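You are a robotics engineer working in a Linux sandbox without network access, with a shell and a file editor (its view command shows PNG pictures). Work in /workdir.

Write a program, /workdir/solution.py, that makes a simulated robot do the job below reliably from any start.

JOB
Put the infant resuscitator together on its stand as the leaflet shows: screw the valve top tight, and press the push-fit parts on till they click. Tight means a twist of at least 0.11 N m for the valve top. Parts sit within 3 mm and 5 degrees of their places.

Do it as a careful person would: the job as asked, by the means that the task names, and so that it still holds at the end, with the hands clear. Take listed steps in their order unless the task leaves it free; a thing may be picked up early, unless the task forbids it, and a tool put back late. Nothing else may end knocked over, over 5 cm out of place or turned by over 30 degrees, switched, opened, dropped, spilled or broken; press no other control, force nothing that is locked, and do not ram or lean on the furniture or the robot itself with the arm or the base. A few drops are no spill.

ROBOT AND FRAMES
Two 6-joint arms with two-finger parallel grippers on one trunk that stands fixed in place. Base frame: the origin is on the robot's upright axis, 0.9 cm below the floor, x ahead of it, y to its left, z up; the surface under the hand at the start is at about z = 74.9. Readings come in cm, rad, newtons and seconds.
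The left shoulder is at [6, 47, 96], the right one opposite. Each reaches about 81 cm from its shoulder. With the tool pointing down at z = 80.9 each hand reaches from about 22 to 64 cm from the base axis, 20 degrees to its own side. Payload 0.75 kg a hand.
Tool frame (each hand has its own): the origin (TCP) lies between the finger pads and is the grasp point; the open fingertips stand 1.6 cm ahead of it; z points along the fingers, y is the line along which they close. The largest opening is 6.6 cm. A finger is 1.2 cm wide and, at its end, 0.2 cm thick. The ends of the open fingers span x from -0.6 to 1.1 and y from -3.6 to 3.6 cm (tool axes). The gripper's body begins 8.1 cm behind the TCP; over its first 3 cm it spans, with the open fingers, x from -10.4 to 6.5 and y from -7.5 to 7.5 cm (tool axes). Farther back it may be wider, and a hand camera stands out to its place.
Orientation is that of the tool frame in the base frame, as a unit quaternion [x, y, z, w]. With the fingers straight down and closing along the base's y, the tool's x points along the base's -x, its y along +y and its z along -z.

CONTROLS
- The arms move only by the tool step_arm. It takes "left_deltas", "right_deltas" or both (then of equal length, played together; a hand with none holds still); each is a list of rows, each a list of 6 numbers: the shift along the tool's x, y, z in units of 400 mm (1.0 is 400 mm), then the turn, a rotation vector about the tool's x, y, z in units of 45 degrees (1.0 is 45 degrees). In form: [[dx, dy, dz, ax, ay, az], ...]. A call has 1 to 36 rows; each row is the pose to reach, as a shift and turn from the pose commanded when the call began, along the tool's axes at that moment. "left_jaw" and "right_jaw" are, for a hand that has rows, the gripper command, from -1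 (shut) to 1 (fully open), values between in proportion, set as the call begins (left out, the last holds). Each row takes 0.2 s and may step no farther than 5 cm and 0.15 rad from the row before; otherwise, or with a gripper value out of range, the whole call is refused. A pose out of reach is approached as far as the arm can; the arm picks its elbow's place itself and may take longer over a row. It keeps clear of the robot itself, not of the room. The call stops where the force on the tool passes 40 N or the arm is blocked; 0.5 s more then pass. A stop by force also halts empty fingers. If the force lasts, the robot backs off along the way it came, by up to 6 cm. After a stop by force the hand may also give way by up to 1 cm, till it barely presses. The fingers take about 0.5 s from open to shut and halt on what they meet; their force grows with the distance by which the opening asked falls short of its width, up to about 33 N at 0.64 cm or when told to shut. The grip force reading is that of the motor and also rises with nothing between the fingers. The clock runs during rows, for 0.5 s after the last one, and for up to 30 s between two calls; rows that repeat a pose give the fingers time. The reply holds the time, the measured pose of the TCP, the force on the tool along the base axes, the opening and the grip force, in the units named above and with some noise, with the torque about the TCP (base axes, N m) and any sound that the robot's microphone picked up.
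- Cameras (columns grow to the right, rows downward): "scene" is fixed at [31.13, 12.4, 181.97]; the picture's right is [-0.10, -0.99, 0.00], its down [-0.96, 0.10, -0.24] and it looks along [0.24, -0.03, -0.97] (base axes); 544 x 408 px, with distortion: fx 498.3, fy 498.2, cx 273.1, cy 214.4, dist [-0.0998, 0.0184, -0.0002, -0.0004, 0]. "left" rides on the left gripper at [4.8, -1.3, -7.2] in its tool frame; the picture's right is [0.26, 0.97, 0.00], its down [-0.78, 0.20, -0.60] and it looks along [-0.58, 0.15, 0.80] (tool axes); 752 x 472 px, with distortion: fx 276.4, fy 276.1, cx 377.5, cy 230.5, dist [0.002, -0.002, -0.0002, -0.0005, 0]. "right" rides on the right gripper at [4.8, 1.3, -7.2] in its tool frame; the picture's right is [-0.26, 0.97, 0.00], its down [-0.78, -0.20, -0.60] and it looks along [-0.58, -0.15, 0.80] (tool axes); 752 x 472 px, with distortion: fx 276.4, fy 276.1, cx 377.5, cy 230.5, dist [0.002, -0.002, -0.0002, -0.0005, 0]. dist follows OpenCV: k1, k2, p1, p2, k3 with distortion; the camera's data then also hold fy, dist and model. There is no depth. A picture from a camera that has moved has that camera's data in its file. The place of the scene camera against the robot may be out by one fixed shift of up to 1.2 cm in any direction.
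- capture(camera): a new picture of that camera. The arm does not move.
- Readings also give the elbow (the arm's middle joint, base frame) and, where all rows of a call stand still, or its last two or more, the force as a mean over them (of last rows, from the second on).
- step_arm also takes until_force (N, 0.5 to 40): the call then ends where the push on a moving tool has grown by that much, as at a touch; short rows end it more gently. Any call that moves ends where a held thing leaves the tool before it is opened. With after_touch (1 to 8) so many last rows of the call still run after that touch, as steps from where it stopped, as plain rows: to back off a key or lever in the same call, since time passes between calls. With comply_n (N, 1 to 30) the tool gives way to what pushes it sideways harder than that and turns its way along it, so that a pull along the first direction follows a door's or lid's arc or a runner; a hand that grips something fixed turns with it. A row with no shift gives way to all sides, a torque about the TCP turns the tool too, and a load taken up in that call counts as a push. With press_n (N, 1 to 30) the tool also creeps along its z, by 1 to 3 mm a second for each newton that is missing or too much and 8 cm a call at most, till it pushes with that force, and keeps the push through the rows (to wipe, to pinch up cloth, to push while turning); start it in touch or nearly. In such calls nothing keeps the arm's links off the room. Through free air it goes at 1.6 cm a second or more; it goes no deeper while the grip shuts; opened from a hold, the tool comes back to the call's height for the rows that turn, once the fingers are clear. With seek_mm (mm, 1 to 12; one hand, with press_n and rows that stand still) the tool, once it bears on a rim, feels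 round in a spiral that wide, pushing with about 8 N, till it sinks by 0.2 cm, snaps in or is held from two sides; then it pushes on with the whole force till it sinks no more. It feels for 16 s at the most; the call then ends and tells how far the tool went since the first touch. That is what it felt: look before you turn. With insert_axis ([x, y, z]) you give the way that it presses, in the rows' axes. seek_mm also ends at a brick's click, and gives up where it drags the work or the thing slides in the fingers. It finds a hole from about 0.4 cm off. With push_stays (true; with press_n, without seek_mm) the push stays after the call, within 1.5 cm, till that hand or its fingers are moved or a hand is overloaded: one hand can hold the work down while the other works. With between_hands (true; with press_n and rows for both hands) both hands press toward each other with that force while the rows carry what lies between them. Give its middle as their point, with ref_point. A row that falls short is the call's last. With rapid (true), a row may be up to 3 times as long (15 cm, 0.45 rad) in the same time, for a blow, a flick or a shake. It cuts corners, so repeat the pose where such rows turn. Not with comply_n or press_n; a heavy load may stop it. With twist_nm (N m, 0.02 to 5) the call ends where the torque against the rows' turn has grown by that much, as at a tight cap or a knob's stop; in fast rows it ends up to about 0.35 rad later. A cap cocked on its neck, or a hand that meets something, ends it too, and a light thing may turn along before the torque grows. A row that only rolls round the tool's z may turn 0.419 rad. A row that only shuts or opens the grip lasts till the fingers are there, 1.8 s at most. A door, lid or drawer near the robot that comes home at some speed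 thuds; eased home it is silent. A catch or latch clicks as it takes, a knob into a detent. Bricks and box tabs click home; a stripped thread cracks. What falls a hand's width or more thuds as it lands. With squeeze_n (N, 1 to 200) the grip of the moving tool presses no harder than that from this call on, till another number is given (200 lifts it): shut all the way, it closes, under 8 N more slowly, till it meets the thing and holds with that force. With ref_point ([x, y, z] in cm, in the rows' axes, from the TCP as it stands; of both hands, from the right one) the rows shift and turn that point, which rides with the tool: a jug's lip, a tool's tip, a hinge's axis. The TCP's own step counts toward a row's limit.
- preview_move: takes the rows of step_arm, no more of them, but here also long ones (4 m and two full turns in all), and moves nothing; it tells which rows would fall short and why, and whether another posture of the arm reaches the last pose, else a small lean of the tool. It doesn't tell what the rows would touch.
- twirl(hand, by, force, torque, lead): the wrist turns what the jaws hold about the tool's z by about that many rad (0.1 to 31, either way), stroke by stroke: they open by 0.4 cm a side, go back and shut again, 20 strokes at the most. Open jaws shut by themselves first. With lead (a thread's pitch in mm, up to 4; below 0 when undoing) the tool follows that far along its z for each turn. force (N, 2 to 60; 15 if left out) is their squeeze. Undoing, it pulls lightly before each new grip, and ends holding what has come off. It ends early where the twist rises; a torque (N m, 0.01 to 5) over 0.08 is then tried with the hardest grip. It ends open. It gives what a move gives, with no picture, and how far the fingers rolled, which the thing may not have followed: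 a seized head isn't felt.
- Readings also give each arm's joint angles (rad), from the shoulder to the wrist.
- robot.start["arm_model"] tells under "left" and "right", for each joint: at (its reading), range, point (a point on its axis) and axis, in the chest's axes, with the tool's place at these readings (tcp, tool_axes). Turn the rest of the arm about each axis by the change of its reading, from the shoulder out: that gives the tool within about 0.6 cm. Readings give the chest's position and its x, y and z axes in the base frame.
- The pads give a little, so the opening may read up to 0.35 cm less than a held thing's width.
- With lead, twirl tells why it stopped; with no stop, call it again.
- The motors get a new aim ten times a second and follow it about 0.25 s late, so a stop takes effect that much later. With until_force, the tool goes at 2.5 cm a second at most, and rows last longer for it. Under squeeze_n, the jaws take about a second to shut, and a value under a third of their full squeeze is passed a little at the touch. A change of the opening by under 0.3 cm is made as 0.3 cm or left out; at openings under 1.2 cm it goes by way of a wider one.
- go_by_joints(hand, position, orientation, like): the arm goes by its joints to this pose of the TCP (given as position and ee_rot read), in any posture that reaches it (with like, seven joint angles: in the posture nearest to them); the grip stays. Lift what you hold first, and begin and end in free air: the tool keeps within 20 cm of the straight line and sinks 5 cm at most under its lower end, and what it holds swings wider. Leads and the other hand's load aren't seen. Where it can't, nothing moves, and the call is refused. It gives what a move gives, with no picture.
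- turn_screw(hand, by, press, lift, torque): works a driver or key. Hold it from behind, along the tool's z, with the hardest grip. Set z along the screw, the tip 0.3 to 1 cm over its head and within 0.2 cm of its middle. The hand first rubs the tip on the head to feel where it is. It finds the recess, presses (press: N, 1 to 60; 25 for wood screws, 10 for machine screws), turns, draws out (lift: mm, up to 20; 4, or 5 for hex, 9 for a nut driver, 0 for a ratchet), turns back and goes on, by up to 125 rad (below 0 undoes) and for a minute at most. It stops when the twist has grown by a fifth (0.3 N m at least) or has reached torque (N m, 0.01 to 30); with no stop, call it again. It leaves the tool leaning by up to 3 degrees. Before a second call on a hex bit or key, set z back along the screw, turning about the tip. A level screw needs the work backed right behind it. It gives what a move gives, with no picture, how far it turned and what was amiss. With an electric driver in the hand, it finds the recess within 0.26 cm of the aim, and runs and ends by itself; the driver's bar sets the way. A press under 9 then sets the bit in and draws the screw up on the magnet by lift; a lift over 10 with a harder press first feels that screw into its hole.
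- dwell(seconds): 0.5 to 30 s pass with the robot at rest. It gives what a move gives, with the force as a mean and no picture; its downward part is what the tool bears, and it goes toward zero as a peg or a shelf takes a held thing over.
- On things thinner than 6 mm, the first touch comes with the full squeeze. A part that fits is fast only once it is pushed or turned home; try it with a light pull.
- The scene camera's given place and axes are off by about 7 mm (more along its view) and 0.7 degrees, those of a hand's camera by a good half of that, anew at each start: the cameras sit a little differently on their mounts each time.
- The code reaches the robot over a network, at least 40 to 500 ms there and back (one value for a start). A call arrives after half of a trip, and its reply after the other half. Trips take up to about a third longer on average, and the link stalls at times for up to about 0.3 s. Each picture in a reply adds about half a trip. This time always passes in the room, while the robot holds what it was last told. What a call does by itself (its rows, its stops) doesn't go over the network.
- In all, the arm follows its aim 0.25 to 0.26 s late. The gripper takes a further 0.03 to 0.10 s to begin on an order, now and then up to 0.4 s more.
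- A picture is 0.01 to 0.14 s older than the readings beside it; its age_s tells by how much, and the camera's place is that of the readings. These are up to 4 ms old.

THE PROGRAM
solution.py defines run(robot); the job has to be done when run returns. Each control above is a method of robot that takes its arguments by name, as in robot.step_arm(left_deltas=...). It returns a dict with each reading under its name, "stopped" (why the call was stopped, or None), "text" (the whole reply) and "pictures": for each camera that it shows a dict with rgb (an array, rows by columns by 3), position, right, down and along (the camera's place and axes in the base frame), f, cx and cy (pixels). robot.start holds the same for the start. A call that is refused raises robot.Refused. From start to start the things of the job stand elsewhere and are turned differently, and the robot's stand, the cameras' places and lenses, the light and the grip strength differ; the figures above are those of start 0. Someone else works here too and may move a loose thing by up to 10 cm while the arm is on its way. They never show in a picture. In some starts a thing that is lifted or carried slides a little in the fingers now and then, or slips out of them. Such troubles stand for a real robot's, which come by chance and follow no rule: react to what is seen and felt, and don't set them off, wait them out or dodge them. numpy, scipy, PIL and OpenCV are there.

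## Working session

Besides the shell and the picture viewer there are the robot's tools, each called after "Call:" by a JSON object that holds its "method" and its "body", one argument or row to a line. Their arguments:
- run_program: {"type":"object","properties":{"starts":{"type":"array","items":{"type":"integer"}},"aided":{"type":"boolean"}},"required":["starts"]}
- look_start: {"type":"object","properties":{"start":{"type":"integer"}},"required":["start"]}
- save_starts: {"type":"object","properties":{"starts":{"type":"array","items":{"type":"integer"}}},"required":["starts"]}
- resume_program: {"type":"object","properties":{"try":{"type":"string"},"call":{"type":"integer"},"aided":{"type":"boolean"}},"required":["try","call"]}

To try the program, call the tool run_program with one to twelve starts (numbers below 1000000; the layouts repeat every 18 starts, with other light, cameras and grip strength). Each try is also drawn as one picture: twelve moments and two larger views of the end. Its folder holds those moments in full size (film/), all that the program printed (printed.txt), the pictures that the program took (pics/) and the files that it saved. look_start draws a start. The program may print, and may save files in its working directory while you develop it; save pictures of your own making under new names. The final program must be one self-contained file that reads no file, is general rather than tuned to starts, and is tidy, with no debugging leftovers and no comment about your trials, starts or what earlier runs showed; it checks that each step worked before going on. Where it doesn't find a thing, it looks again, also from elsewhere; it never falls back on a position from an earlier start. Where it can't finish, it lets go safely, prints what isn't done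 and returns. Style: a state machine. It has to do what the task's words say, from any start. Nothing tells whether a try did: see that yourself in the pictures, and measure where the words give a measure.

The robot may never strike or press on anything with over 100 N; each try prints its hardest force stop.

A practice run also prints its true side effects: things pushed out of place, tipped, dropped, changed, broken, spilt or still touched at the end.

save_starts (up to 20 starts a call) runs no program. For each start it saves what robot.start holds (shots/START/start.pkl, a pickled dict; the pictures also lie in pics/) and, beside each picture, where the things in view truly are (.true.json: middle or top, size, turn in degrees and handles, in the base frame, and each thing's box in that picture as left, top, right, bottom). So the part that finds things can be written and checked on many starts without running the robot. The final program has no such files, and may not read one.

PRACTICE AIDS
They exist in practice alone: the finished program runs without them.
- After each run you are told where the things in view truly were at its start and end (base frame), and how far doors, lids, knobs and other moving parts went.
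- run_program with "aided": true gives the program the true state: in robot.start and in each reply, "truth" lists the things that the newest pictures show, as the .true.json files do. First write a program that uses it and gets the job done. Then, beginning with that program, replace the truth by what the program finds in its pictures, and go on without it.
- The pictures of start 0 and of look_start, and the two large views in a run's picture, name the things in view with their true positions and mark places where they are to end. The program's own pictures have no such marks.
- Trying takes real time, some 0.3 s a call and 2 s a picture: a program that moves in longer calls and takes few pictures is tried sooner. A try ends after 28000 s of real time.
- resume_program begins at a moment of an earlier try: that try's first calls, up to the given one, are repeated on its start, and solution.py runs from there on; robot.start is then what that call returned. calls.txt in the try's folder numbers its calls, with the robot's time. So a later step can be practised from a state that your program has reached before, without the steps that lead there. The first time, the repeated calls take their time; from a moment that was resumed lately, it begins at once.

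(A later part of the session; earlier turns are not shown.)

```bash
cd /workdir && cat src/a_*.py src/b_*.py
```

```text
"""Puts the infant resuscitator together on its stand.

Lengths are in cm, angles in rad.  A pose is a 4 x 4 matrix; a small change of a pose is six numbers,
a shift and then a rotation vector.  The state machine is the class Job at the end of the file.
"""
import collections
import functools
import itertools
from dataclasses import dataclass

import cv2
import numpy as np
from scipy.spatial import ConvexHull, cKDTree
from scipy.spatial.transform import Rotation


# ---------------------------------------------------------------------------------------------
# Geometry
# ---------------------------------------------------------------------------------------------

X, Y, Z = 0, 1, 2
UP = np.array([0.0, 0.0, 1.0])
norm = np.linalg.norm


def unit(v):
    v = np.asarray(v, float)
    return v / np.maximum(norm(v, axis=-1, keepdims=True), 1e-12)


def shift(x=0.0, y=0.0, z=0.0):
    """Pure shifts; arrays give arrays of poses."""
    by = np.stack(np.broadcast_arrays(x, y, z), -1)
    pose = np.tile(np.eye(4), by.shape[:-1] + (1, 1))
    pose[..., :3, 3] = by
    return pose


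def spin(axis, angle):
    """Pure turns about one of the axes; an array gives an array of poses."""
    i, j = (axis + 1) % 3, (axis + 2) % 3
    pose = np.zeros(np.shape(angle) + (4, 4))
    pose[..., axis, axis] = pose[..., 3, 3] = 1
    pose[..., i, i] = pose[..., j, j] = np.cos(angle)
    pose[..., j, i] = np.sin(angle)
    pose[..., i, j] = -pose[..., j, i]
    return pose


def inv(pose):
    back = np.eye(4)
    back[:3, :3] = pose[:3, :3].T
    back[:3, 3] = -pose[:3, 3] @ pose[:3, :3]
    return back


def put(pose, points):
    """Points given in a pose's frame, in the frame that the pose is given in."""
    return np.asarray(points, float) @ pose[:3, :3].T + pose[:3, 3]


def change(six):
    pose = np.eye(4)
    pose[:3, :3] = cv2.Rodrigues(np.array(six[3:], float))[0]
    pose[:3, 3] = six[:3]
    return pose


def between(a, b):
    """The change, in a's axes, that leads from pose a to pose b."""
    step = inv(a) @ b
    return np.r_[step[:3, 3], Rotation.from_matrix(step[:3, :3]).as_rotvec()]


def adjoint(pose):
    """Carries a small change from a pose's frame into the frame that the pose is given in."""
    x, y, z = pose[:3, 3]
    out = np.zeros((6, 6))
    out[:3, :3] = out[3:, 3:] = pose[:3, :3]
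    out[:3, 3:] = np.array([[0, -z, y], [z, 0, -x], [-y, x, 0]]) @ pose[:3, :3]
    return out


def wrap(angle):
    return (angle + np.pi) % (2 * np.pi) - np.pi


def lean(pose):
    """The angle between a pose's z and the z of its frame."""
    return np.arccos(np.clip(pose[..., 2, 2], -1, 1))


def heading(pose):
    """How far a pose is turned about the z of its frame, going by its y."""
    return np.arctan2(-pose[..., 0, 1], pose[..., 1, 1])


def grid(*axes):
    """All combinations of the given values, as one flat array for each argument."""
    return [a.ravel() for a in np.meshgrid(*axes, indexing="ij")]


def strew(a, b, step, most=80):
    """Evenly spaced points on the line from a to b."""
    count = int(np.clip(round(norm(b - a) / step), 1, most))
    return a + np.outer((np.arange(count) + 0.5) / count, b - a)


class Lathe:
    """A solid of revolution; its profile (radius, height) runs counter-clockwise round the material."""

    def __init__(self, profile, place=np.eye(4)):
        self.a = np.array(profile, float)
        self.b = np.roll(self.a, -1, 0)
        self.normals = unit(self.b - self.a)[:, ::-1] * [1, -1]
        self.place, self.back = place, inv(place)
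        middle = (self.a[:, 1].min() + self.a[:, 1].max()) / 2
        self.centre, self.size = put(place, [0, 0, middle]), norm(self.a - [0, middle], axis=1).max()

    def edges(self, eye, step):
        """Points on the edges that face the eye, their directions, and which are on the silhouette."""
        x, y, height = put(self.back, eye)
        away, bearing = max(np.hypot(x, y), 1e-6), np.arctan2(y, x)
        found = []
        for a, b, before, after in zip(self.a, self.b, np.roll(self.normals, 1, 0), self.normals):
            r, z = a
            if r > 0:
                count = int(np.clip(2 * np.pi * r / step, 8, 120))
                t = bearing + (np.arange(count) + 0.5) * 2 * np.pi / count
                out = away * np.cos(t - bearing) - r
                first, second = (n[0] * out + n[1] * (height - z) > 0 for n in (before, after))
                rim = (first != second) & (before[0] * after[1] > before[1] * after[0])
                keep = rim | (first & second & (before @ after < 0.85))
                c, s = np.cos(t[keep]), np.sin(t[keep])
                found.append(np.stack([r * c, r * s, z + 0 * c, -s, c, 0 * c, rim[keep]], 1))
            if abs(after[0]) > 1e-3 and r + b[0] > 0 and norm(b - a) > step / 2:
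                grazing = (r - after[1] * (height - z) / after[0]) / away
                if abs(grazing) < 1:
                    line = strew(a, b, step)
                    for t in bearing + np.arccos(grazing) * np.array([1, -1]):
                        plane = np.array([[np.cos(t), np.sin(t), 0], [0, 0, 1]])
                        found.append(np.hstack([line @ plane, np.tile([*unit(b - a) @ plane, 1], (len(line), 1))]))
        found = np.vstack(found)
        return put(self.place, found[:, :3]), found[:, 3:6] @ self.place[:3, :3].T, found[:, 6] > 0

    def hides(self, points, eye):
        p = put(self.back, points)
        d = unit(put(self.back, eye) - p)
        dd, pd, pp = ((u[:, :2] * v[:, :2]).sum(1, keepdims=True) for u, v in ((d, d), (p, d), (p, p)))
        pz, dz = p[:, 2:], d[:, 2:]
        flat = np.abs(self.normals[:, 0]) < 1e-3
        with np.errstate(all="ignore"):
            a, b = self.a[flat], self.b[flat]
            t = (a[:, 1] - pz) / dz
            r = np.sqrt(dd * t * t + 2 * pd * t + pp)
            hit = ((t > 0.03) & ((r - a[:, 0]) * (r - b[:, 0]) < 0)).any(1)
            a, b = self.a[~flat], self.b[~flat]
            slope = (b[:, 0] - a[:, 0]) / (b[:, 1] - a[:, 1])
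            r0, r1 = a[:, 0] + slope * (pz - a[:, 1]), slope * dz
            qa, qb, qc = dd - r1 * r1, pd - r0 * r1, pp - r0 * r0
            root = np.sqrt(qb * qb - qa * qc)
            for t in ((root - qb) / qa, (-root - qb) / qa):
                z = pz + t * dz
                hit |= ((t > 0.03) & ((z - a[:, 1]) * (z - b[:, 1]) < 0)).any(1)
        return hit

    def skin(self, step):
        """Points all over the surface."""
        rings = []
        for r, z in np.vstack([self.a] + [strew(a, b, step) for a, b in zip(self.a, self.b)]):
            t = np.linspace(0, 2 * np.pi, int(2 * np.pi * r / step) + 1, endpoint=False)
            rings.append(np.stack([r * np.cos(t), r * np.sin(t), z + 0 * t], 1))
        return put(self.place, np.vstack(rings))


class Hull:
    """The convex solid round the given corners; it hides whatever comes within margin of it."""

    def __init__(self, corners, margin=0.0):
        self.corners = np.array(corners, float)
        hull = ConvexHull(self.corners)
        self.planes, self.faces, self.margin = hull.equations, hull.simplices, margin
        self.joins = [(i, j, *np.delete(hull.simplices[i], k))
                      for i, near in enumerate(hull.neighbors) for k, j in enumerate(near)
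                      if j > i and self.planes[i, :3] @ self.planes[j, :3] < 0.9999]
        self.centre = self.corners.mean(0)
        self.size = norm(self.corners - self.centre, axis=1).max() + margin

    def edges(self, eye, step):
        front = self.planes @ np.r_[eye, 1] > 0
        found = [np.zeros((0, 7))]
        for i, j, a, b in self.joins:
            if front[i] or front[j]:
                a, b = self.corners[a], self.corners[b]
                line = strew(a, b, step, 40)
                found.append(np.hstack([line, np.tile([*unit(b - a), front[i] != front[j]], (len(line), 1))]))
        found = np.vstack(found)
        return found[:, :3], found[:, 3:6], found[:, 6] > 0

    def hides(self, points, eye):
        rate = (eye - points) @ self.planes[:, :3].T
        t = (self.margin - points @ self.planes[:, :3].T - self.planes[:, 3]) / (rate + 1e-12)
        enters, leaves = np.where(rate < 0, t, 0).max(1).clip(0), np.where(rate > 0, t, 1).min(1).clip(None, 1)
        return (leaves - enters) * norm(eye - points, axis=1) > 0.03

    def skin(self, step):
        points = [self.corners]
        for a, b, c in self.corners[self.faces]:
            u, v = grid(*(np.linspace(0, 1, int(norm(end - a) / step) + 2) for end in (b, c)))
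            points.append((a + np.outer(u, b - a) + np.outer(v, c - a))[u + v < 1.001])
        return np.vstack(points)


def block(x, y, z, margin=0.0):
    return Hull(list(itertools.product(x, y, z)), margin)


def visible(points, eye, solids):
    """Which of the points the eye sees past the solids, all in one frame."""
    clear = np.ones(len(points), bool)
    rays = unit(points - eye)
    for solid in solids:
        offset = solid.centre - eye
        along = (rays @ offset).clip(0)
        near = clear & (offset @ offset - along ** 2 < solid.size ** 2)
        if near.any():
            clear[near] = ~solid.hides(points[near], eye)
    return clear


# ---------------------------------------------------------------------------------------------
# The things of the job
# ---------------------------------------------------------------------------------------------

LYING = spin(Y, np.pi / 2)
DOWN = spin(Y, np.pi)                           # the tool pointing down, closing along y
TIP = np.array([0.26, 0.0, 1.6])                # midway between the fingertips, in the tool frame


def pointing(yaw, tilt):
    """The tool pointing down, then swung forward by tilt toward the bearing yaw."""
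    return spin(Z, yaw) @ spin(Y, -np.asarray(tilt)) @ DOWN


@dataclass(eq=False)
class Grip:
    """How a part is held: across its axis, at a height above its foot where it is so wide."""
    height: float
    width: float
    opening: float
    shut_to: float = 0.0        # a soft part would squash if the fingers closed any farther
    bite: float = 0.0           # how far the fingertips reach past that place
    off: float = 0.0            # how far beside the axis, where a wall is pinched

    def pose(self, yaw, tilt):
        """The tool's pose in the part's frame."""
        corner = 0.0 if self.bite else 0.5 * np.abs(np.sin(tilt))
        ahead = 0.4 * self.off * np.sin(tilt)
        return (spin(Z, yaw) @ shift(ahead, -self.off, self.height + corner) @ pointing(0, tilt)
                @ shift(*self.bite * UP - TIP))


@dataclass(eq=False)
class Kind:
    """A thing's shape, upright with its foot at the origin, and for a part how it is mounted."""
    name: str
    solids: list
    grip: Grip = None
    fit: str = ""               # "push", "lay" or "screw"
    on: "Kind" = None           # what it is mounted on
    seat: np.ndarray = None     # its pose on that
    entry: float = 0.0          # the heights above the seat where the two begin to overlap,
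    narrows: float = 0.0        # where they begin to fit closely
    drop: float = 0.0           # and down to which the fingers bring it
    ledge: tuple = None         # radius and height of a face that the fingertips can press on

    def __post_init__(self):
        self.skins = [solid.skin(np.clip(solid.size / 8, 0.4, 2.0)) for solid in self.solids]
        self.skin = np.vstack(self.skins)
        self.centre = self.solids[0].centre
        self.size = norm(self.skin - self.centre, axis=1).max()
        self.round = len(self.solids) == 1
        self.rise = self.entry + 1.5 - self.drop


STAND = Kind("stand", [
    Lathe([(1.47, 1.16), (1.97, 1.16), (1.97, 3.6), (1.47, 3.6)]),
    block((-7.2, 7.2), (-7.2, 7.2), (0, 1.16))],
    Grip(2.3, 0.7, 2.6, off=1.5))
HOUSING = Kind("intake housing", [
    Lathe([(0, 0), (1.27, 0), (1.27, 2.32), (2.17, 2.32), (2.17, 3.47), (1.57, 3.47), (1.57, 4.41), (0.21, 4.41),
           (0.21, 5.95), (0, 5.95)])],
    Grip(2.6, 4.4, 6.4), "lay", STAND, shift(z=1.28), entry=2.35, narrows=2.35, ledge=(1.0, 4.41))
DISC = Kind("intake disc", [
    Lathe([(0.24, 0), (1.4, 0), (1.4, 0.16), (0.6, 0.16), (0.6, 1.15), (0.24, 1.15)])],
    Grip(0.4, 1.2, 3.6, shut_to=0.9), "lay", HOUSING, shift(z=4.5), entry=1.5, narrows=1.5, ledge=(1.05, 0.16))
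BAG = Kind("bag", [
    Lathe([(0, 5), (1.79, 5), (1.79, 0), (2.0, 0), (2.0, 1.39), (2.56, 2.3), (2.92, 3.3), (3.09, 4.4), (3.08, 8.1),
           (3.02, 9.2), (2.78, 10.2), (1.96, 11.34), (1.96, 11.72), (1.57, 11.72), (1.57, 12.82), (0, 12.82)])],
    Grip(6.5, 6.2, 6.6, shut_to=5.6, bite=1.0), "push", HOUSING, shift(z=3.52), entry=2.5, narrows=1.0,
    ledge=(1.35, 12.82))
BODY = Kind("valve body", [
    Lathe([(0, 0), (2.0, 0), (2.0, 2.91), (1.76, 2.91), (1.76, 3.88), (1.53, 3.88), (1.53, 3.44), (0, 3.44)]),
    Lathe([(0, 1.51), (1.0, 1.51), (1.0, 2.6), (0.7, 2.6), (0.7, 3.41), (0, 3.41)], shift(x=5.0)),
    block((1.8, 5.0), (-0.55, 0.55), (1.44, 2.34))],
    Grip(1.6, 4.0, 6.2), "push", BAG, shift(z=11.75), entry=1.2, narrows=1.2, ledge=(0.7, 3.44))
LIP = Kind("lip valve", [
    Lathe([(0, 0), (1.4, 0), (1.4, 0.19), (0.75, 0.19), (0.75, 1.61), (0.2, 2.45), (0, 2.45)])],
    Grip(0.75, 1.5, 3.8, shut_to=1.15), "lay", BODY, shift(z=3.46), entry=0.5, narrows=0.5)
TOP = Kind("valve top", [
    Lathe([(0.78, 0), (2.22, 0), (2.22, 1.31), (1.04, 1.31), (1.04, 4.94), (0.78, 4.94)])],
    Grip(0.35, 4.45, 6.4), "screw", BODY, shift(z=2.98), entry=3.0, narrows=1.05, drop=0.5)
RING = Kind("membrane ring", [
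    Lathe([(1.17, 0), (1.9, 0), (1.9, 0.1), (1.43, 0.1), (1.43, 1.06), (1.17, 1.06)])],
    Grip(0.55, 0.4, 1.8, off=1.25), "lay", TOP, shift(z=1.35), entry=3.6, narrows=3.6, drop=3.15, ledge=(1.7, 0.1))
DIVERTER = Kind("exhaust diverter", [
    Lathe([(1.12, 1.4), (2.0, 1.4), (2.0, 0), (2.25, 0), (2.25, 1.6), (1.12, 1.6)]),
    Lathe([(0, 2.1), (0.69, 2.1), (0.69, 3.39), (0, 3.39)], shift(z=0.71) @ LYING)],
    Grip(0.4, 4.5, 6.4), "push", TOP, shift(z=1.45), entry=3.6, narrows=2.2, ledge=(1.75, 1.6))
MASK = Kind("face mask", [
    Lathe([(1.24, 0), (1.51, 0), (1.51, 1.48), (2.43, 2.5), (2.8, 3.23), (2.8, 3.68), (2.55, 4), (2.08, 4),
           (1.77, 3.68), (1.77, 3.2), (1.24, 1.9)])],
    Grip(2.9, 5.6, 6.6, shut_to=5.1), "push", TOP, shift(z=3.1), entry=1.9, narrows=1.8, ledge=(2.3, 4.0))
LIMITER = Kind("pressure limiter", [
    Lathe([(0, 1.2), (0.78, 1.2), (0.78, 0), (1.02, 0), (1.03, 2.34), (0.37, 2.34), (0.37, 2.8), (0, 2.8)])],
    Grip(1.3, 2.05, 4.4, bite=0.4), "push", BODY, shift(5.0, 0, 2.57), entry=0.85, narrows=0.85, ledge=(0.75, 2.34))
LEAFLET_ORDER = [HOUSING, DISC, BAG, BODY, LIP, TOP, RING, DIVERTER, MASK, LIMITER]

MAT = 0.8                       # the height of a tray's floor
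TRAY = Kind("tray", [block((-11.6, 11.6), (-10.6, 10.6), (0, MAT))]
            + [block((11.6 * s, 12 * s), (-10.3, 10.3), (0, 1.4)) for s in (-1, 1)]
            + [block((-11.3, 11.3), (10.6 * s, 11 * s), (0, 1.4)) for s in (-1, 1)])
LEAFLET = Kind("leaflet", [Hull([(x, y, z) for x, z in ((-9.65, 0), (0, 26.5), (9.65, 0)) for y in (-21, 21)])])
```

```bash
cd /workdir && cat src/h_*.py
```

```text
# ---------------------------------------------------------------------------------------------
# The job
# ---------------------------------------------------------------------------------------------

YAWS = np.radians(np.arange(0, 360, 10))
TILTS = np.radians(np.arange(-180, 180, 5))
ROLL = np.eye(6)[5]
TIGHT = 0.2                     # N m as the motor reads it; the wrist's own friction is about 0.03 of that
SLID = [0.25, 0.05, 0.25, 0.05, 0.12, 0.05]                      # how far a part may have shifted in the fingers
BY_THE_SIDE = Grip(1.0, 4.0, OPEN, bite=0.6)                     # on the valve body, below the thread


class Job:
    """A state machine: each state is a method that does one step, checks it and returns the next state.

    survey > calibrate > choose_spot (> pull_stand), then for each part in the leaflet's order
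    approach (> search) > pick > carry (> put_down) > align > insert > release > check, where a push
    fit adds push (> press_home) and the valve top adds steady > screw; at last square_up > finish.
    Trouble in any state leads to recover, and too much of it to give_up.
    """

    def __init__(self, robot):
        self.link = Link(robot)
        self.world = World(self.link)
        self.things, self.hands = self.world.things, self.world.hands
        self.to_do = list(LEAFLET_ORDER)
        self.tries = collections.Counter()
        self.hand, self.seat, self.spot = self.hands[0], None, None
        self.fast = False       # whether the part has clicked or is screwed tight

    def run(self, state):
        while state:
            state = self.step(state)

    def step(self, state):
        try:
            return state()
        except Trouble as trouble:
            print(f"{state.__name__}: {trouble}")
            return self.recover if self.may_try("recover", 10) else self.give_up

    def may_try(self, what, times):
        """Counts an attempt at something, for the part that is being mounted."""
        self.tries[what, len(self.to_do)] += 1
        return self.tries[what, len(self.to_do)] <= times

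    # What the states share

    @property
    def kind(self):
        return self.to_do[0] if self.to_do else None

    @property
    def part(self):
        return self.things.get(self.kind)

    @property
    def tower(self):
        return [self.things[kind] for kind in [STAND] + LEAFLET_ORDER if kind not in self.to_do]

    def astray(self):
        """The part's pose on its seat."""
        return inv(self.seat) @ self.part.pose_on(self.things[self.kind.on])

    def height(self):
        return self.astray()[2, 3]

    def foot(self):
        """The held part's foot in the tool's frame."""
        return self.part.pose_on(self.hand)[:3, 3]

    def goal(self, height):
        """The tool's pose that puts the held part so far above its seat."""
        return self.things[self.kind.on].pose @ self.seat @ shift(z=height) @ inv(self.part.pose_on(self.hand))

    def sees(self, hand, thing, *others):
        picture = hand.look()
        for other in others:
            self.world.measure(picture, other)
        return self.world.measure(picture, thing).seen

    def shake_tower(self):
        """The tower stands loosely in the socket, so it may lean and turn whenever it is touched."""
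        if HOUSING not in self.to_do:
            self.things[HOUSING].loosen([0.05, 0.05, 0.03, 0.008, 0.008, FIXED if BODY in self.to_do else 0.1])

    def watch(self):
        """Measures the part and the top of the tower with both hands' cameras; tells if the part was seen."""
        return any([self.sees(hand, self.part, *self.tower[-5:]) for hand in (self.hand.other, self.hand)])

    def holds(self):
        """Whether the part is still between the fingers; if so, it is measured there."""
        for spread in (0.3, 1.0, 3.0):
            self.part.loosen(spread * np.array(SLID))
            if self.sees(self.hand, self.part):
                return self.hand.arm.gap > 0.3 * self.kind.grip.width
        return False

    def reach(self, hand, thing, held, q, opening):
        """Brings the open fingers down round a thing, making sure on the way that it is still there."""
        hand.travel(hand.arm.ik(shift(z=5) @ thing.pose @ held, q), jaw=opening)
        for rise in (5, 2):
            if rise < 5:
                hand.line(shift(z=rise) @ thing.pose @ held)
            if not self.sees(hand, thing):
                raise Trouble(f"the {thing.kind.name} is no longer where it was")
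        hand.correct(thing.pose @ held, tolerance=0.12)
        hand.arrive(thing.pose @ held)

    # Getting ready

    def sweep(self):
        """Pictures of the whole table, from the scene camera and then from each hand high above it."""
        for hand in self.hands:
            hand.park()
        yield self.world.look("scene")
        for hand in (self.hand, self.hand.other):
            for q in LOOKOUTS:
                hand.travel(np.array(q), jaw=OPEN)
                yield hand.look()
            hand.park()

    def survey(self):
        for hand in self.hands:
            hand.arm.anchor()
            self.world.measure_fingers(hand.look(), hand)
            hand.arm.follow([hand.rest])
        self.find_all(list(self.sweep()))
        return self.calibrate

    def calibrate(self):
        """Looks at the stand from several sides, which shows how the arms' readings err."""
        stand = self.things[STAND]
        for hand in self.hands:
            for distance, elevation, bearing in ((24, 0.7, 0.7), (22, 0.7, -0.7), (18, 1.3, 0)):
                hand.view(stand.centre, distance, elevation, bearing)
                self.sees(hand, stand, *self.world.near(hand.pose[:3, 3], 25, stand))
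            hand.park()
        return self.choose_spot

    def choose_spot(self):
        """Finds a free place for the stand where a hand can stand upright above the valve top."""
        stand = self.things[STAND]
        here = stand.centre[:2]
        spots = here + np.stack(grid(np.arange(-24, 25), np.arange(-24, 25)), 1)
        spots = spots[norm(spots - here, axis=1).argsort()]
        left, right = (norm(spots - hand.arm.shoulder[:2], axis=1) for hand in self.hands)
        cost = (0.3 * (left - 60).clip(0) ** 2 + 0.3 * (right - 58).clip(0) ** 2
                + 4 * (np.minimum(left, right) - 54).clip(0) ** 2 + 0.3 * norm(spots - here, axis=1))
        others = [thing for thing in [*self.things.values(), *self.world.furniture] if thing is not stand]
        others = cKDTree(np.vstack([put(thing.pose, thing.kind.skin)[:, :2] for thing in others]))
        plate = put(stand.pose, STAND.skin[(np.abs(STAND.skin).max(1) > 7) & (STAND.skin[:, 2] < 0.1)])[:, :2] - here
        room = min(others.query(plate + here)[0].min() - 0.1, 1.5)
        i = next(i for i in cost.argsort() if i == 0 or (
            self.world.inland(plate + spots[i]).min() > 1
            and others.query(plate + np.linspace(here, spots[i], 12)[:, None], distance_upper_bound=2)[0].min() > room))
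        dbg(here, spots[i], left[i], right[i], cost[0], cost[i])
        if cost[0] - cost[i] < 15 or not self.may_try("pull", 3):
            return self.approach
        self.spot = spots[i]
        return self.pull_stand

    def pull_stand(self):
        """Takes the stand by the wall of its socket and slides it, bearing some of its weight."""
        stand, grip = self.things[STAND], STAND.grip
        way = np.r_[self.spot - stand.centre[:2], 0]
        yaw, tilt = grid(YAWS, np.radians(np.arange(0, 41, 5)))
        holds = grip.pose(yaw, tilt)
        plans = []
        for hand in self.hands:
            space = Space(hand, [stand])
            q, cost = space.from_above(stand.pose @ holds, grip.opening, 5)
            cost += space.cost(hand.arm.ik(shift(*way) @ stand.pose @ holds, q), grip.opening) + 2 * tilt ** 2
            lever = abs(np.cross(stand.centre - hand.arm.shoulder, unit(way))[2])
            plans.append((cost.min() + lever / 60, hand, holds[cost.argmin()], q[cost.argmin()]))
        cost, hand, held, q = min(plans, key=lambda plan: plan[0])
        if np.isinf(cost):
            return self.approach
        self.hand = hand
        self.reach(hand, stand, held, q, grip.opening)
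        hand.arm.set_jaw(0)
        start, extra = hand.pose, np.zeros(6)
        hand.arm.urge = np.array([0, -1, -1, 0, 0, 0])
        hand.arm.glide(hand.bearing(start, 4 * UP))
        for share in [*np.linspace(0, 1, int(norm(way) / 2.5) + 2)[1:], 1, 1]:
            pose = shift(*way * share) @ start
            if hand.arm.glide(hand.bearing(pose, 4 * UP + 4 * unit(way)) + extra, 6):
                break
            extra[0] = np.clip(extra[0] + 0.7 * (hand.arm.ik(pose, q) - hand.q)[0], -0.08, 0.08)
        hand.relax()
        hand.arm.set_jaw(grip.opening)
        moved = shift(*(put(hand.pose, TIP) - put(start, TIP))[:2])
        self.things[STAND] = self.world.lay_on_table(STAND, moved @ stand.pose, [0.7, 0.7, 0.02])
        hand.line(shift(z=5) @ hand.pose)
        self.find_stand(hand)
        hand.park()
        return self.choose_spot

    def find_stand(self, hand):
        hand.view(self.things[STAND].centre, 22, 0.8)
        picture = hand.look()
        if not (self.world.measure(picture, self.things[STAND]).seen or self.world.find(picture, STAND)
                or any(self.world.find(picture, STAND) for picture in self.sweep())):
            raise Trouble("the stand is not to be seen")

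    # Fetching a part

    def approach(self):
        """Takes a close look at the part, and at what lies round it."""
        if not self.part:
            return self.search
        self.hand = hand = min(self.hands, key=lambda hand: norm(self.part.centre - hand.arm.shoulder))
        hand.other.park()
        hand.view(self.part.centre, 16 + self.kind.size, 1.0)
        picture = hand.look()
        for thing in self.world.near(self.part.centre, 18, *self.tower):
            if thing.parent is self.world.table:
                self.world.find_again(picture, thing)
        return self.pick if self.part else self.search

    def search(self):
        if not any(self.world.find(picture, self.kind) for picture in self.sweep()) or not self.may_try("search", 8):
            raise Trouble(f"the {self.kind.name} is not to be found")
        return self.approach

    def seats(self):
        """The poses that the part may end in, one for each turn about the tower's axis that the leaflet allows."""
        base = self.things[self.kind.on].pose @ self.kind.seat
        if self.kind is BODY:
            yaws = heading(self.things[STAND].pose) + np.arange(4) * np.pi / 2
            x, y, _ = self.hands[1].arm.shoulder - base[:3, 3]
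            yaws = yaws[np.abs(wrap(yaws - np.arctan2(y, x))) < 0.9]
        elif self.kind is DIVERTER:
            yaws = heading(self.things[BODY].pose) + np.array([np.pi])
        else:
            yaws = YAWS
        return base @ spin(Z, yaws - heading(base))

    def plan_hold(self):
        """The best way to hold the part, both to take it from where it is and to mount it."""
        hand, kind, grip, pose = self.hand, self.kind, self.kind.grip, self.part.pose
        yaw, tilt = grid(YAWS + np.arctan2(pose[2, 1], pose[2, 0]), TILTS)
        holds = grip.pose(yaw, tilt)
        fair = (np.abs((pose @ holds)[:, 2, 1]) < 0.1) & (lean(pose @ holds) > np.pi - 1.1)
        holds, tilt = holds[fair], tilt[fair]
        q, cost = Space(hand, [self.part], bare=self.part).from_above(pose @ holds, grip.opening, 5)
        space, mounting = Space(hand, [self.part]), np.full(len(holds), np.inf)
        if kind.round:
            for each in np.unique(tilt[np.isfinite(cost)]):
                poses = shift(z=kind.drop) @ self.seats() @ grip.pose(0, each)
                mounting[tilt == each] = space.from_above(poses, grip.opening, kind.rise)[1].min()
        else:
            mounting = np.min([space.from_above(seat @ holds, grip.opening, kind.rise)[1] for seat in self.seats()], 0)
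        cost += np.minimum(mounting + 0.5 * np.sin(tilt) ** 2, 10 + 5 * np.abs(tilt))
        dbg('hold', cost.min(), np.degrees(tilt[cost.argmin()]), q[cost.argmin()])
        if np.isinf(cost.min()):
            raise Trouble(f"the {kind.name} cannot be taken where it is")
        return holds[cost.argmin()], q[cost.argmin()]

    def pick(self):
        hand, part, grip = self.hand, self.part, self.kind.grip
        self.reach(hand, part, *self.plan_hold(), grip.opening)
        hand.arm.set_jaw(grip.shut_to, 6)
        hand.arm.set_jaw(grip.shut_to)
        pose = part.pose_on(hand)
        part.settle(hand, shift(y=grip.off - put(pose, grip.height * UP)[1]) @ pose, 0.5 * np.array(SLID))
        hand.line(shift(z=5) @ hand.pose)
        if not self.holds():
            raise Trouble(f"the {self.kind.name} did not come along")
        return self.carry

    def carry(self):
        """Brings the part above its seat, and the other hand's camera beside it."""
        hand, kind, part = self.hand, self.kind, self.part
        seats = self.seats()
        poses = shift(z=kind.drop) @ seats @ inv(part.pose_on(hand))
        q, cost = Space(hand, [part]).from_above(poses, kind.grip.width + 1, kind.rise)
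        if np.isinf(cost.min()):
            return self.put_down
        self.seat, low = inv(self.things[kind.on].pose) @ seats[cost.argmin()], q[cost.argmin()]
        high = hand.arm.ik(self.goal(kind.drop + kind.rise), low)
        hand.travel(high)
        hand.other.view(put(seats[0], kind.entry * UP), 15, 0.4, also=[(low, OPEN), (high, OPEN)])
        return self.align

    def put_down(self):
        """Sets the part down on a free spot, as nearly upright as the hand can, to take it afresh."""
        hand, part = self.hand, self.part
        hand.other.park()
        spots = self.world.free_spots(hand, self.kind.size + 3)[:6]
        which, yaw, tilt = grid(range(len(spots)), YAWS[::2], np.radians(np.arange(-60, 61, 5)))
        held = part.pose_on(hand)
        lying = pointing(yaw, tilt) @ held
        lying[:, :3, 3] = spots[which] - lying[:, :3, :3] @ self.kind.centre
        lying[:, 2, 3] = spots[which, 2] + 0.3 - (lying[:, 2, :3] @ self.kind.skin.T).min(1)
        poses = lying @ inv(held)
        q, cost = Space(hand, [part]).from_above(poses, self.kind.grip.opening, 4)
        best = (cost + 5 * lean(lying)).argmin()
        if np.isinf(cost[best]) or not self.may_try("put down", 6):
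            raise Trouble(f"there is no place to set the {self.kind.name} down")
        hand.travel(hand.arm.ik(shift(z=4) @ poses[best], q[best]))
        hand.arrive(poses[best])
        hand.arm.set_jaw(self.kind.grip.opening)
        part.loosen([0.5, 0.5, 0.3, 0.1, 0.1, 0.1], self.world.table)
        hand.withdraw()
        return self.approach

    # Mounting it

    def align(self):
        hand, kind = self.hand, self.kind
        if not self.holds():
            raise Trouble(f"the {kind.name} has left the fingers")
        self.shake_tower()
        if not any([self.world.measure(picture, thing).seen for picture in [hand.other.look()] for thing in self.tower]):
            raise Trouble("the stand is no longer where it was")
        self.watch()
        hand.line(self.goal(kind.entry + 0.7), 0.15)
        self.watch()
        return self.insert

    def lower(self, depth, beside):
        """Lowers the part in short steps, keeping it over its seat, until it is so deep or bears on something."""
        hand, stalls = self.hand, 0
        while self.height() > depth + 0.1 and stalls < 3:
            height = self.height()
            threading = abs(height - self.kind.narrows - 0.2) < 0.6
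            if not stalls:
                hand.correct(beside @ self.goal(height), self.foot(), 0.06 if threading else 0.15, free=False)
            step = min(0.3 if threading else 0.6, height - depth + 0.1) + 0.12 * stalls
            hand.line(beside @ self.goal(height - step), 0.1, free=False)
            stalls = stalls + 1 if self.height() > height - 0.06 else 0
            dbg('lower', stalls, self.astray()[:3, 3], hand.arm.gap, self.link.reply[hand.side + '_ft_force'][2])

    def insert(self):
        """Lowers the part onto its seat; where it catches on a rim, it is lifted and aimed a little aside."""
        hand, kind = self.hand, self.kind
        count = self.tries["insert", len(self.to_do)]
        beside = shift(*spin(Z, 2.4 * count)[:2, 0] * 0.035 * np.sqrt(max(count - 1, 0)))
        self.link.heard, self.fast = "", False
        for depth in sorted({max(kind.narrows - 0.5, kind.drop), kind.drop}, reverse=True):
            self.lower(depth, beside)
            self.shake_tower()
            if not self.holds():
                raise Trouble(f"the {kind.name} has left the fingers")
            self.watch()
            dbg('seen', self.astray()[:3, 3], np.degrees(lean(self.astray())))
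            if self.height() > min(depth + 1.1, kind.narrows - 0.22) or lean(self.astray()) > 0.2:
                hand.line(shift(z=kind.entry + 1.0 - self.height()) @ hand.pose, 0.15)
                if not self.may_try("insert", 20):
                    raise Trouble(f"the {kind.name} does not go on")
                return self.carry if count % 3 == 2 or lean(self.astray()) > 0.1 else self.align
        return {"push": self.push, "screw": self.steady, "lay": self.release}[kind.fit]

    def push(self):
        """Pushes the part home, as hard as it can be pushed without sliding in the fingers."""
        hand = self.hand
        hand.arm.set_jaw(0)
        self.fast = hand.press(self.goal(0), self.foot(), 0.55 * hand.arm.grip_force)
        return self.release

    def release(self):
        hand, kind = self.hand, self.kind
        hand.relax()
        hand.arm.set_jaw(kind.grip.opening)
        self.part.settle(self.things[kind.on], self.seat, [0.1, 0.1, 0.3, 0.05, 0.05, FIXED if kind.round else 0.1])
        hand.withdraw()
        return self.check

    def check(self):
        """Goes on to the next part only if this one is seen in its place and has clicked, where it should."""
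        kind = self.kind
        self.things[STAND].loosen([0.1, 0.1, 0.01, 0.001, 0.001, 0.01])
        self.shake_tower()
        seen = self.watch()
        if not seen and not self.fast:
            self.hand.view(self.part.centre, 16, 0.7)
            seen = self.sees(self.hand, self.part) or self.world.find_above(self.hand.look(), self.part)
        seated = norm(self.astray()[:3, 3]) < 0.28 and lean(self.astray()) < 0.08
        dbg('CHECK', kind.name, seen, self.fast, self.astray()[:3, 3], np.degrees(lean(self.astray())), np.degrees(heading(self.astray())), truth(kind))
        if self.fast or (seen and seated and kind.fit == "lay"):
            self.to_do.pop(0)
            self.fast = False
            return self.approach if self.to_do else self.square_up
        if not seen:
            del self.things[kind]
            raise Trouble(f"the {kind.name} did not stay on")
        if kind.ledge and self.height() < kind.narrows - 0.2 and self.may_try("press", 4):
            return self.press_home
        if not self.may_try("take off", 4):
            raise Trouble(f"the {kind.name} does not go home")
        return self.approach

    def press_home(self):
        """Presses on the part from above with both fingertips."""
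        hand, part, (radius, height) = self.hand, self.part, self.kind.ledge
        hand.other.park()
        opening = max(2 * radius - 0.2, 0)
        yaw, tilt = grid(YAWS, np.radians(np.arange(-55, 56, 5)))
        presses = shift(z=height + 0.5) @ pointing(yaw, tilt) @ shift(-TIP[0] - 0.4 * np.sign(tilt), 0, -TIP[2])
        q, cost = Space(hand).from_above(part.pose @ presses, opening, 5)
        best = (cost + tilt ** 2).argmin()
        if np.isinf(cost[best]):
            raise Trouble(f"the {self.kind.name} cannot be pressed from above")
        self.reach(hand, part, presses[best], q[best], opening)
        self.fast = hand.press(shift(z=-0.5) @ part.pose @ presses[best], TIP, 34 if self.kind.fit == "push" else 6)
        hand.line(shift(z=2) @ hand.pose)
        hand.withdraw()
        return self.check

    def steady(self):
        """The hand that is farther off takes the valve body from the side, so that it cannot turn along."""
        body = self.things[BODY]
        self.hand.press(self.goal(0), self.foot(), 6)
        self.hand.relax()
        self.hand.arm.set_jaw(TOP.grip.opening)
        self.part.loosen([0.05, 0.05, 0.1, 0.02, 0.02, FIXED], body)
        self.hand, helper = sorted(self.hands, key=lambda hand: norm(body.centre - hand.arm.shoulder))
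        return self.hold_body

    def upright_on_top(self):
        """The posture, with the wrist not rolled, that holds the valve top most nearly along its axis."""
        arm, foot = self.hand.arm, self.part.pose[:3, 3]
        x, y, _ = foot - arm.shoulder
        poses = pointing(np.arctan2(y, x), np.radians(np.arange(60))) @ shift(z=-TIP[2])
        q = arm.ik(shift(*foot + TOP.grip.height * UP) @ poses, self.hand.rest)
        return q[(q[:, 2] > arm.low[2]).argmax()]

    def hold_body(self):
        hand, helper, body = self.hand, self.hand.other, self.things[BODY]
        upright = self.upright_on_top()
        if norm(hand.pose[:3, 3] - self.part.centre) > 3:
            helper.withdraw()
            helper.park()
            hand.travel(hand.arm.ik(hand.arm.fk(upright) @ shift(5, 0, -1), upright), jaw=TOP.grip.opening)
            self.sees(hand, self.part, body)
            hand.line(hand.arm.fk(self.upright_on_top()))
        rolls = [(upright + roll * ROLL, OPEN) for roll in np.arange(-3, 3.1, 0.4)]
        yaw, tilt, side = grid(YAWS, np.radians(np.arange(75, 106, 5)), (-1, 1))
        holds = BY_THE_SIDE.pose(yaw, tilt * side)
        poses = body.pose @ holds
        q, cost = Space(helper, also=rolls).postures(poses, OPEN, poses @ shift(z=-7), poses @ shift(z=-3))
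        if np.isinf(cost.min()):
            raise Trouble("the valve body cannot be held")
        held, q = holds[cost.argmin()], q[cost.argmin()]
        helper.travel(helper.arm.ik(body.pose @ held @ shift(z=-7), q), jaw=OPEN)
        self.shake_tower()
        for back in (2.5, 0):
            if not self.sees(helper, body):
                raise Trouble("the valve body is no longer where it was")
            helper.line(body.pose @ held @ shift(z=-back), 0.2)
        helper.correct(body.pose @ held)
        helper.arm.set_jaw(0, 6)
        helper.arm.set_jaw(0)
        if abs(helper.arm.gap - BY_THE_SIDE.width) > 0.6:
            raise Trouble("the fingers missed the valve body")
        return self.screw

    def twist(self, more):
        replies = [self.link.reply] + [self.link.call("dwell", seconds=0.5) for _ in range(more)]
        return np.mean([reply[self.hand.side + "_torque"][2] for reply in replies])

    def screw(self):
        """One stroke of the wrist, or less if the twist shows that the valve top is tight."""
        hand, arm, top = self.hand, self.hand.arm, self.part
        if not self.may_try("stroke", 12):
            raise Trouble("the valve top does not get tight")
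        arm.set_jaw(TOP.grip.opening)
        top.settle(self.things[BODY], shift(z=self.height()) @ self.seat, [0.03, 0.03, 0.2, 0.01, 0.01, FIXED])
        arm.follow([arm.q + (-2.75 - arm.q[5]) * ROLL])
        self.shake_tower()
        self.watch()
        pose = arm.fk(self.upright_on_top() * (1 - ROLL) + hand.q * ROLL)
        hand.arrive(pose, TIP * UP)
        arm.set_jaw(0, 6)
        arm.set_jaw(0, 20)
        dbg('stroke', self.astray()[:3, 3], np.degrees(np.pi - lean(pose)), truth(TOP), truth(BODY))
        if abs(arm.gap - TOP.grip.width) > 0.5:
            raise Trouble("the fingers missed the valve top")
        aim = hand.bearing(hand.pose, -3 * UP)
        for angle in np.arange(0.3, 5.5, 0.3):
            if arm.drive([aim + angle * ROLL] * 2):
                break
            if self.twist(0) > TIGHT - 0.03 and self.twist(5) > TIGHT:
                dbg('tight', angle, self.twist(5), self.height())
                self.fast = self.height() < 0.35
                if self.fast:
                    return self.let_go
        return self.screw

    def let_go(self):
        helper = self.hand.other
        self.hand.relax()
        helper.arm.set_jaw(OPEN)
        helper.line(helper.pose @ shift(z=-7))
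        return self.release

    # Ending

    def square_up(self):
        """Turns the whole resuscitator in the socket until its side arm is square to the stand, as in the leaflet."""
        hand, body = self.hand, self.things[BODY]
        hand.other.park()
        askew = wrap(4 * (heading(body.pose) - heading(self.things[STAND].pose))) / 4
        dbg('askew', np.degrees(askew), truth(BODY), truth(STAND))
        if abs(askew) < 0.05 or not self.may_try("square up", 2):
            return self.finish
        limiter, grip = self.things[LIMITER], LIMITER.grip
        holds = grip.pose(*grid(YAWS, TILTS[np.abs(TILTS) < 1.6]))
        q, cost = Space(hand, [limiter]).from_above(limiter.pose @ holds, grip.opening, 5)
        if np.isinf(cost.min()):
            return self.finish
        self.reach(hand, limiter, holds[cost.argmin()], q[cost.argmin()], grip.opening)
        hand.arm.set_jaw(0, 6)
        hand.line(body.pose @ spin(Z, -askew) @ inv(body.pose) @ hand.pose, 0.1)
        hand.arm.set_jaw(grip.opening)
        housing = self.things[HOUSING]
        housing.settle(housing.parent, housing.pose_on(housing.parent) @ spin(Z, -askew), [0.1, 0.1, 0.05, 0.01, 0.01, 0.1])
        hand.withdraw()
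        hand.view(body.centre, 18, 0.6)
        self.sees(hand, *self.tower)
        return self.square_up

    def finish(self):
        for hand in (self.hand, self.hand.other):
            hand.park()
        print("The resuscitator is put together.")

    def recover(self):
        """Gets the hands clear, keeping hold of the part if it is still held, and looks where the stand is."""
        for hand in self.hands:
            hand.arm.anchor()
        held = self.part and self.part.parent is self.hand
        if held and not self.holds():
            held = False
            del self.things[self.kind]
        for hand in [self.hand.other] if held else self.hands:
            hand.get_clear()
        if STAND not in self.things:
            return self.survey
        self.find_stand(self.hand.other)
        self.hand.other.park()
        if not self.to_do:
            return self.square_up
        if self.fast:
            return self.release if held else self.check
        return self.carry if held else self.choose_spot if self.kind is HOUSING else self.approach

    def give_up(self):
        steps = [self.put_down] if self.part and self.part.parent is self.hand else []
        self.tries.clear()
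        for step in steps + [hand.get_clear for hand in self.hands]:
            try:
                step()
            except Trouble as trouble:
                print(f"give_up: {trouble}")
        print("Not done:", ", ".join(f"mounting the {kind.name}" for kind in self.to_do) or "squaring up")


def run(robot):
    job = Job(robot)
    job.run(job.survey)
```

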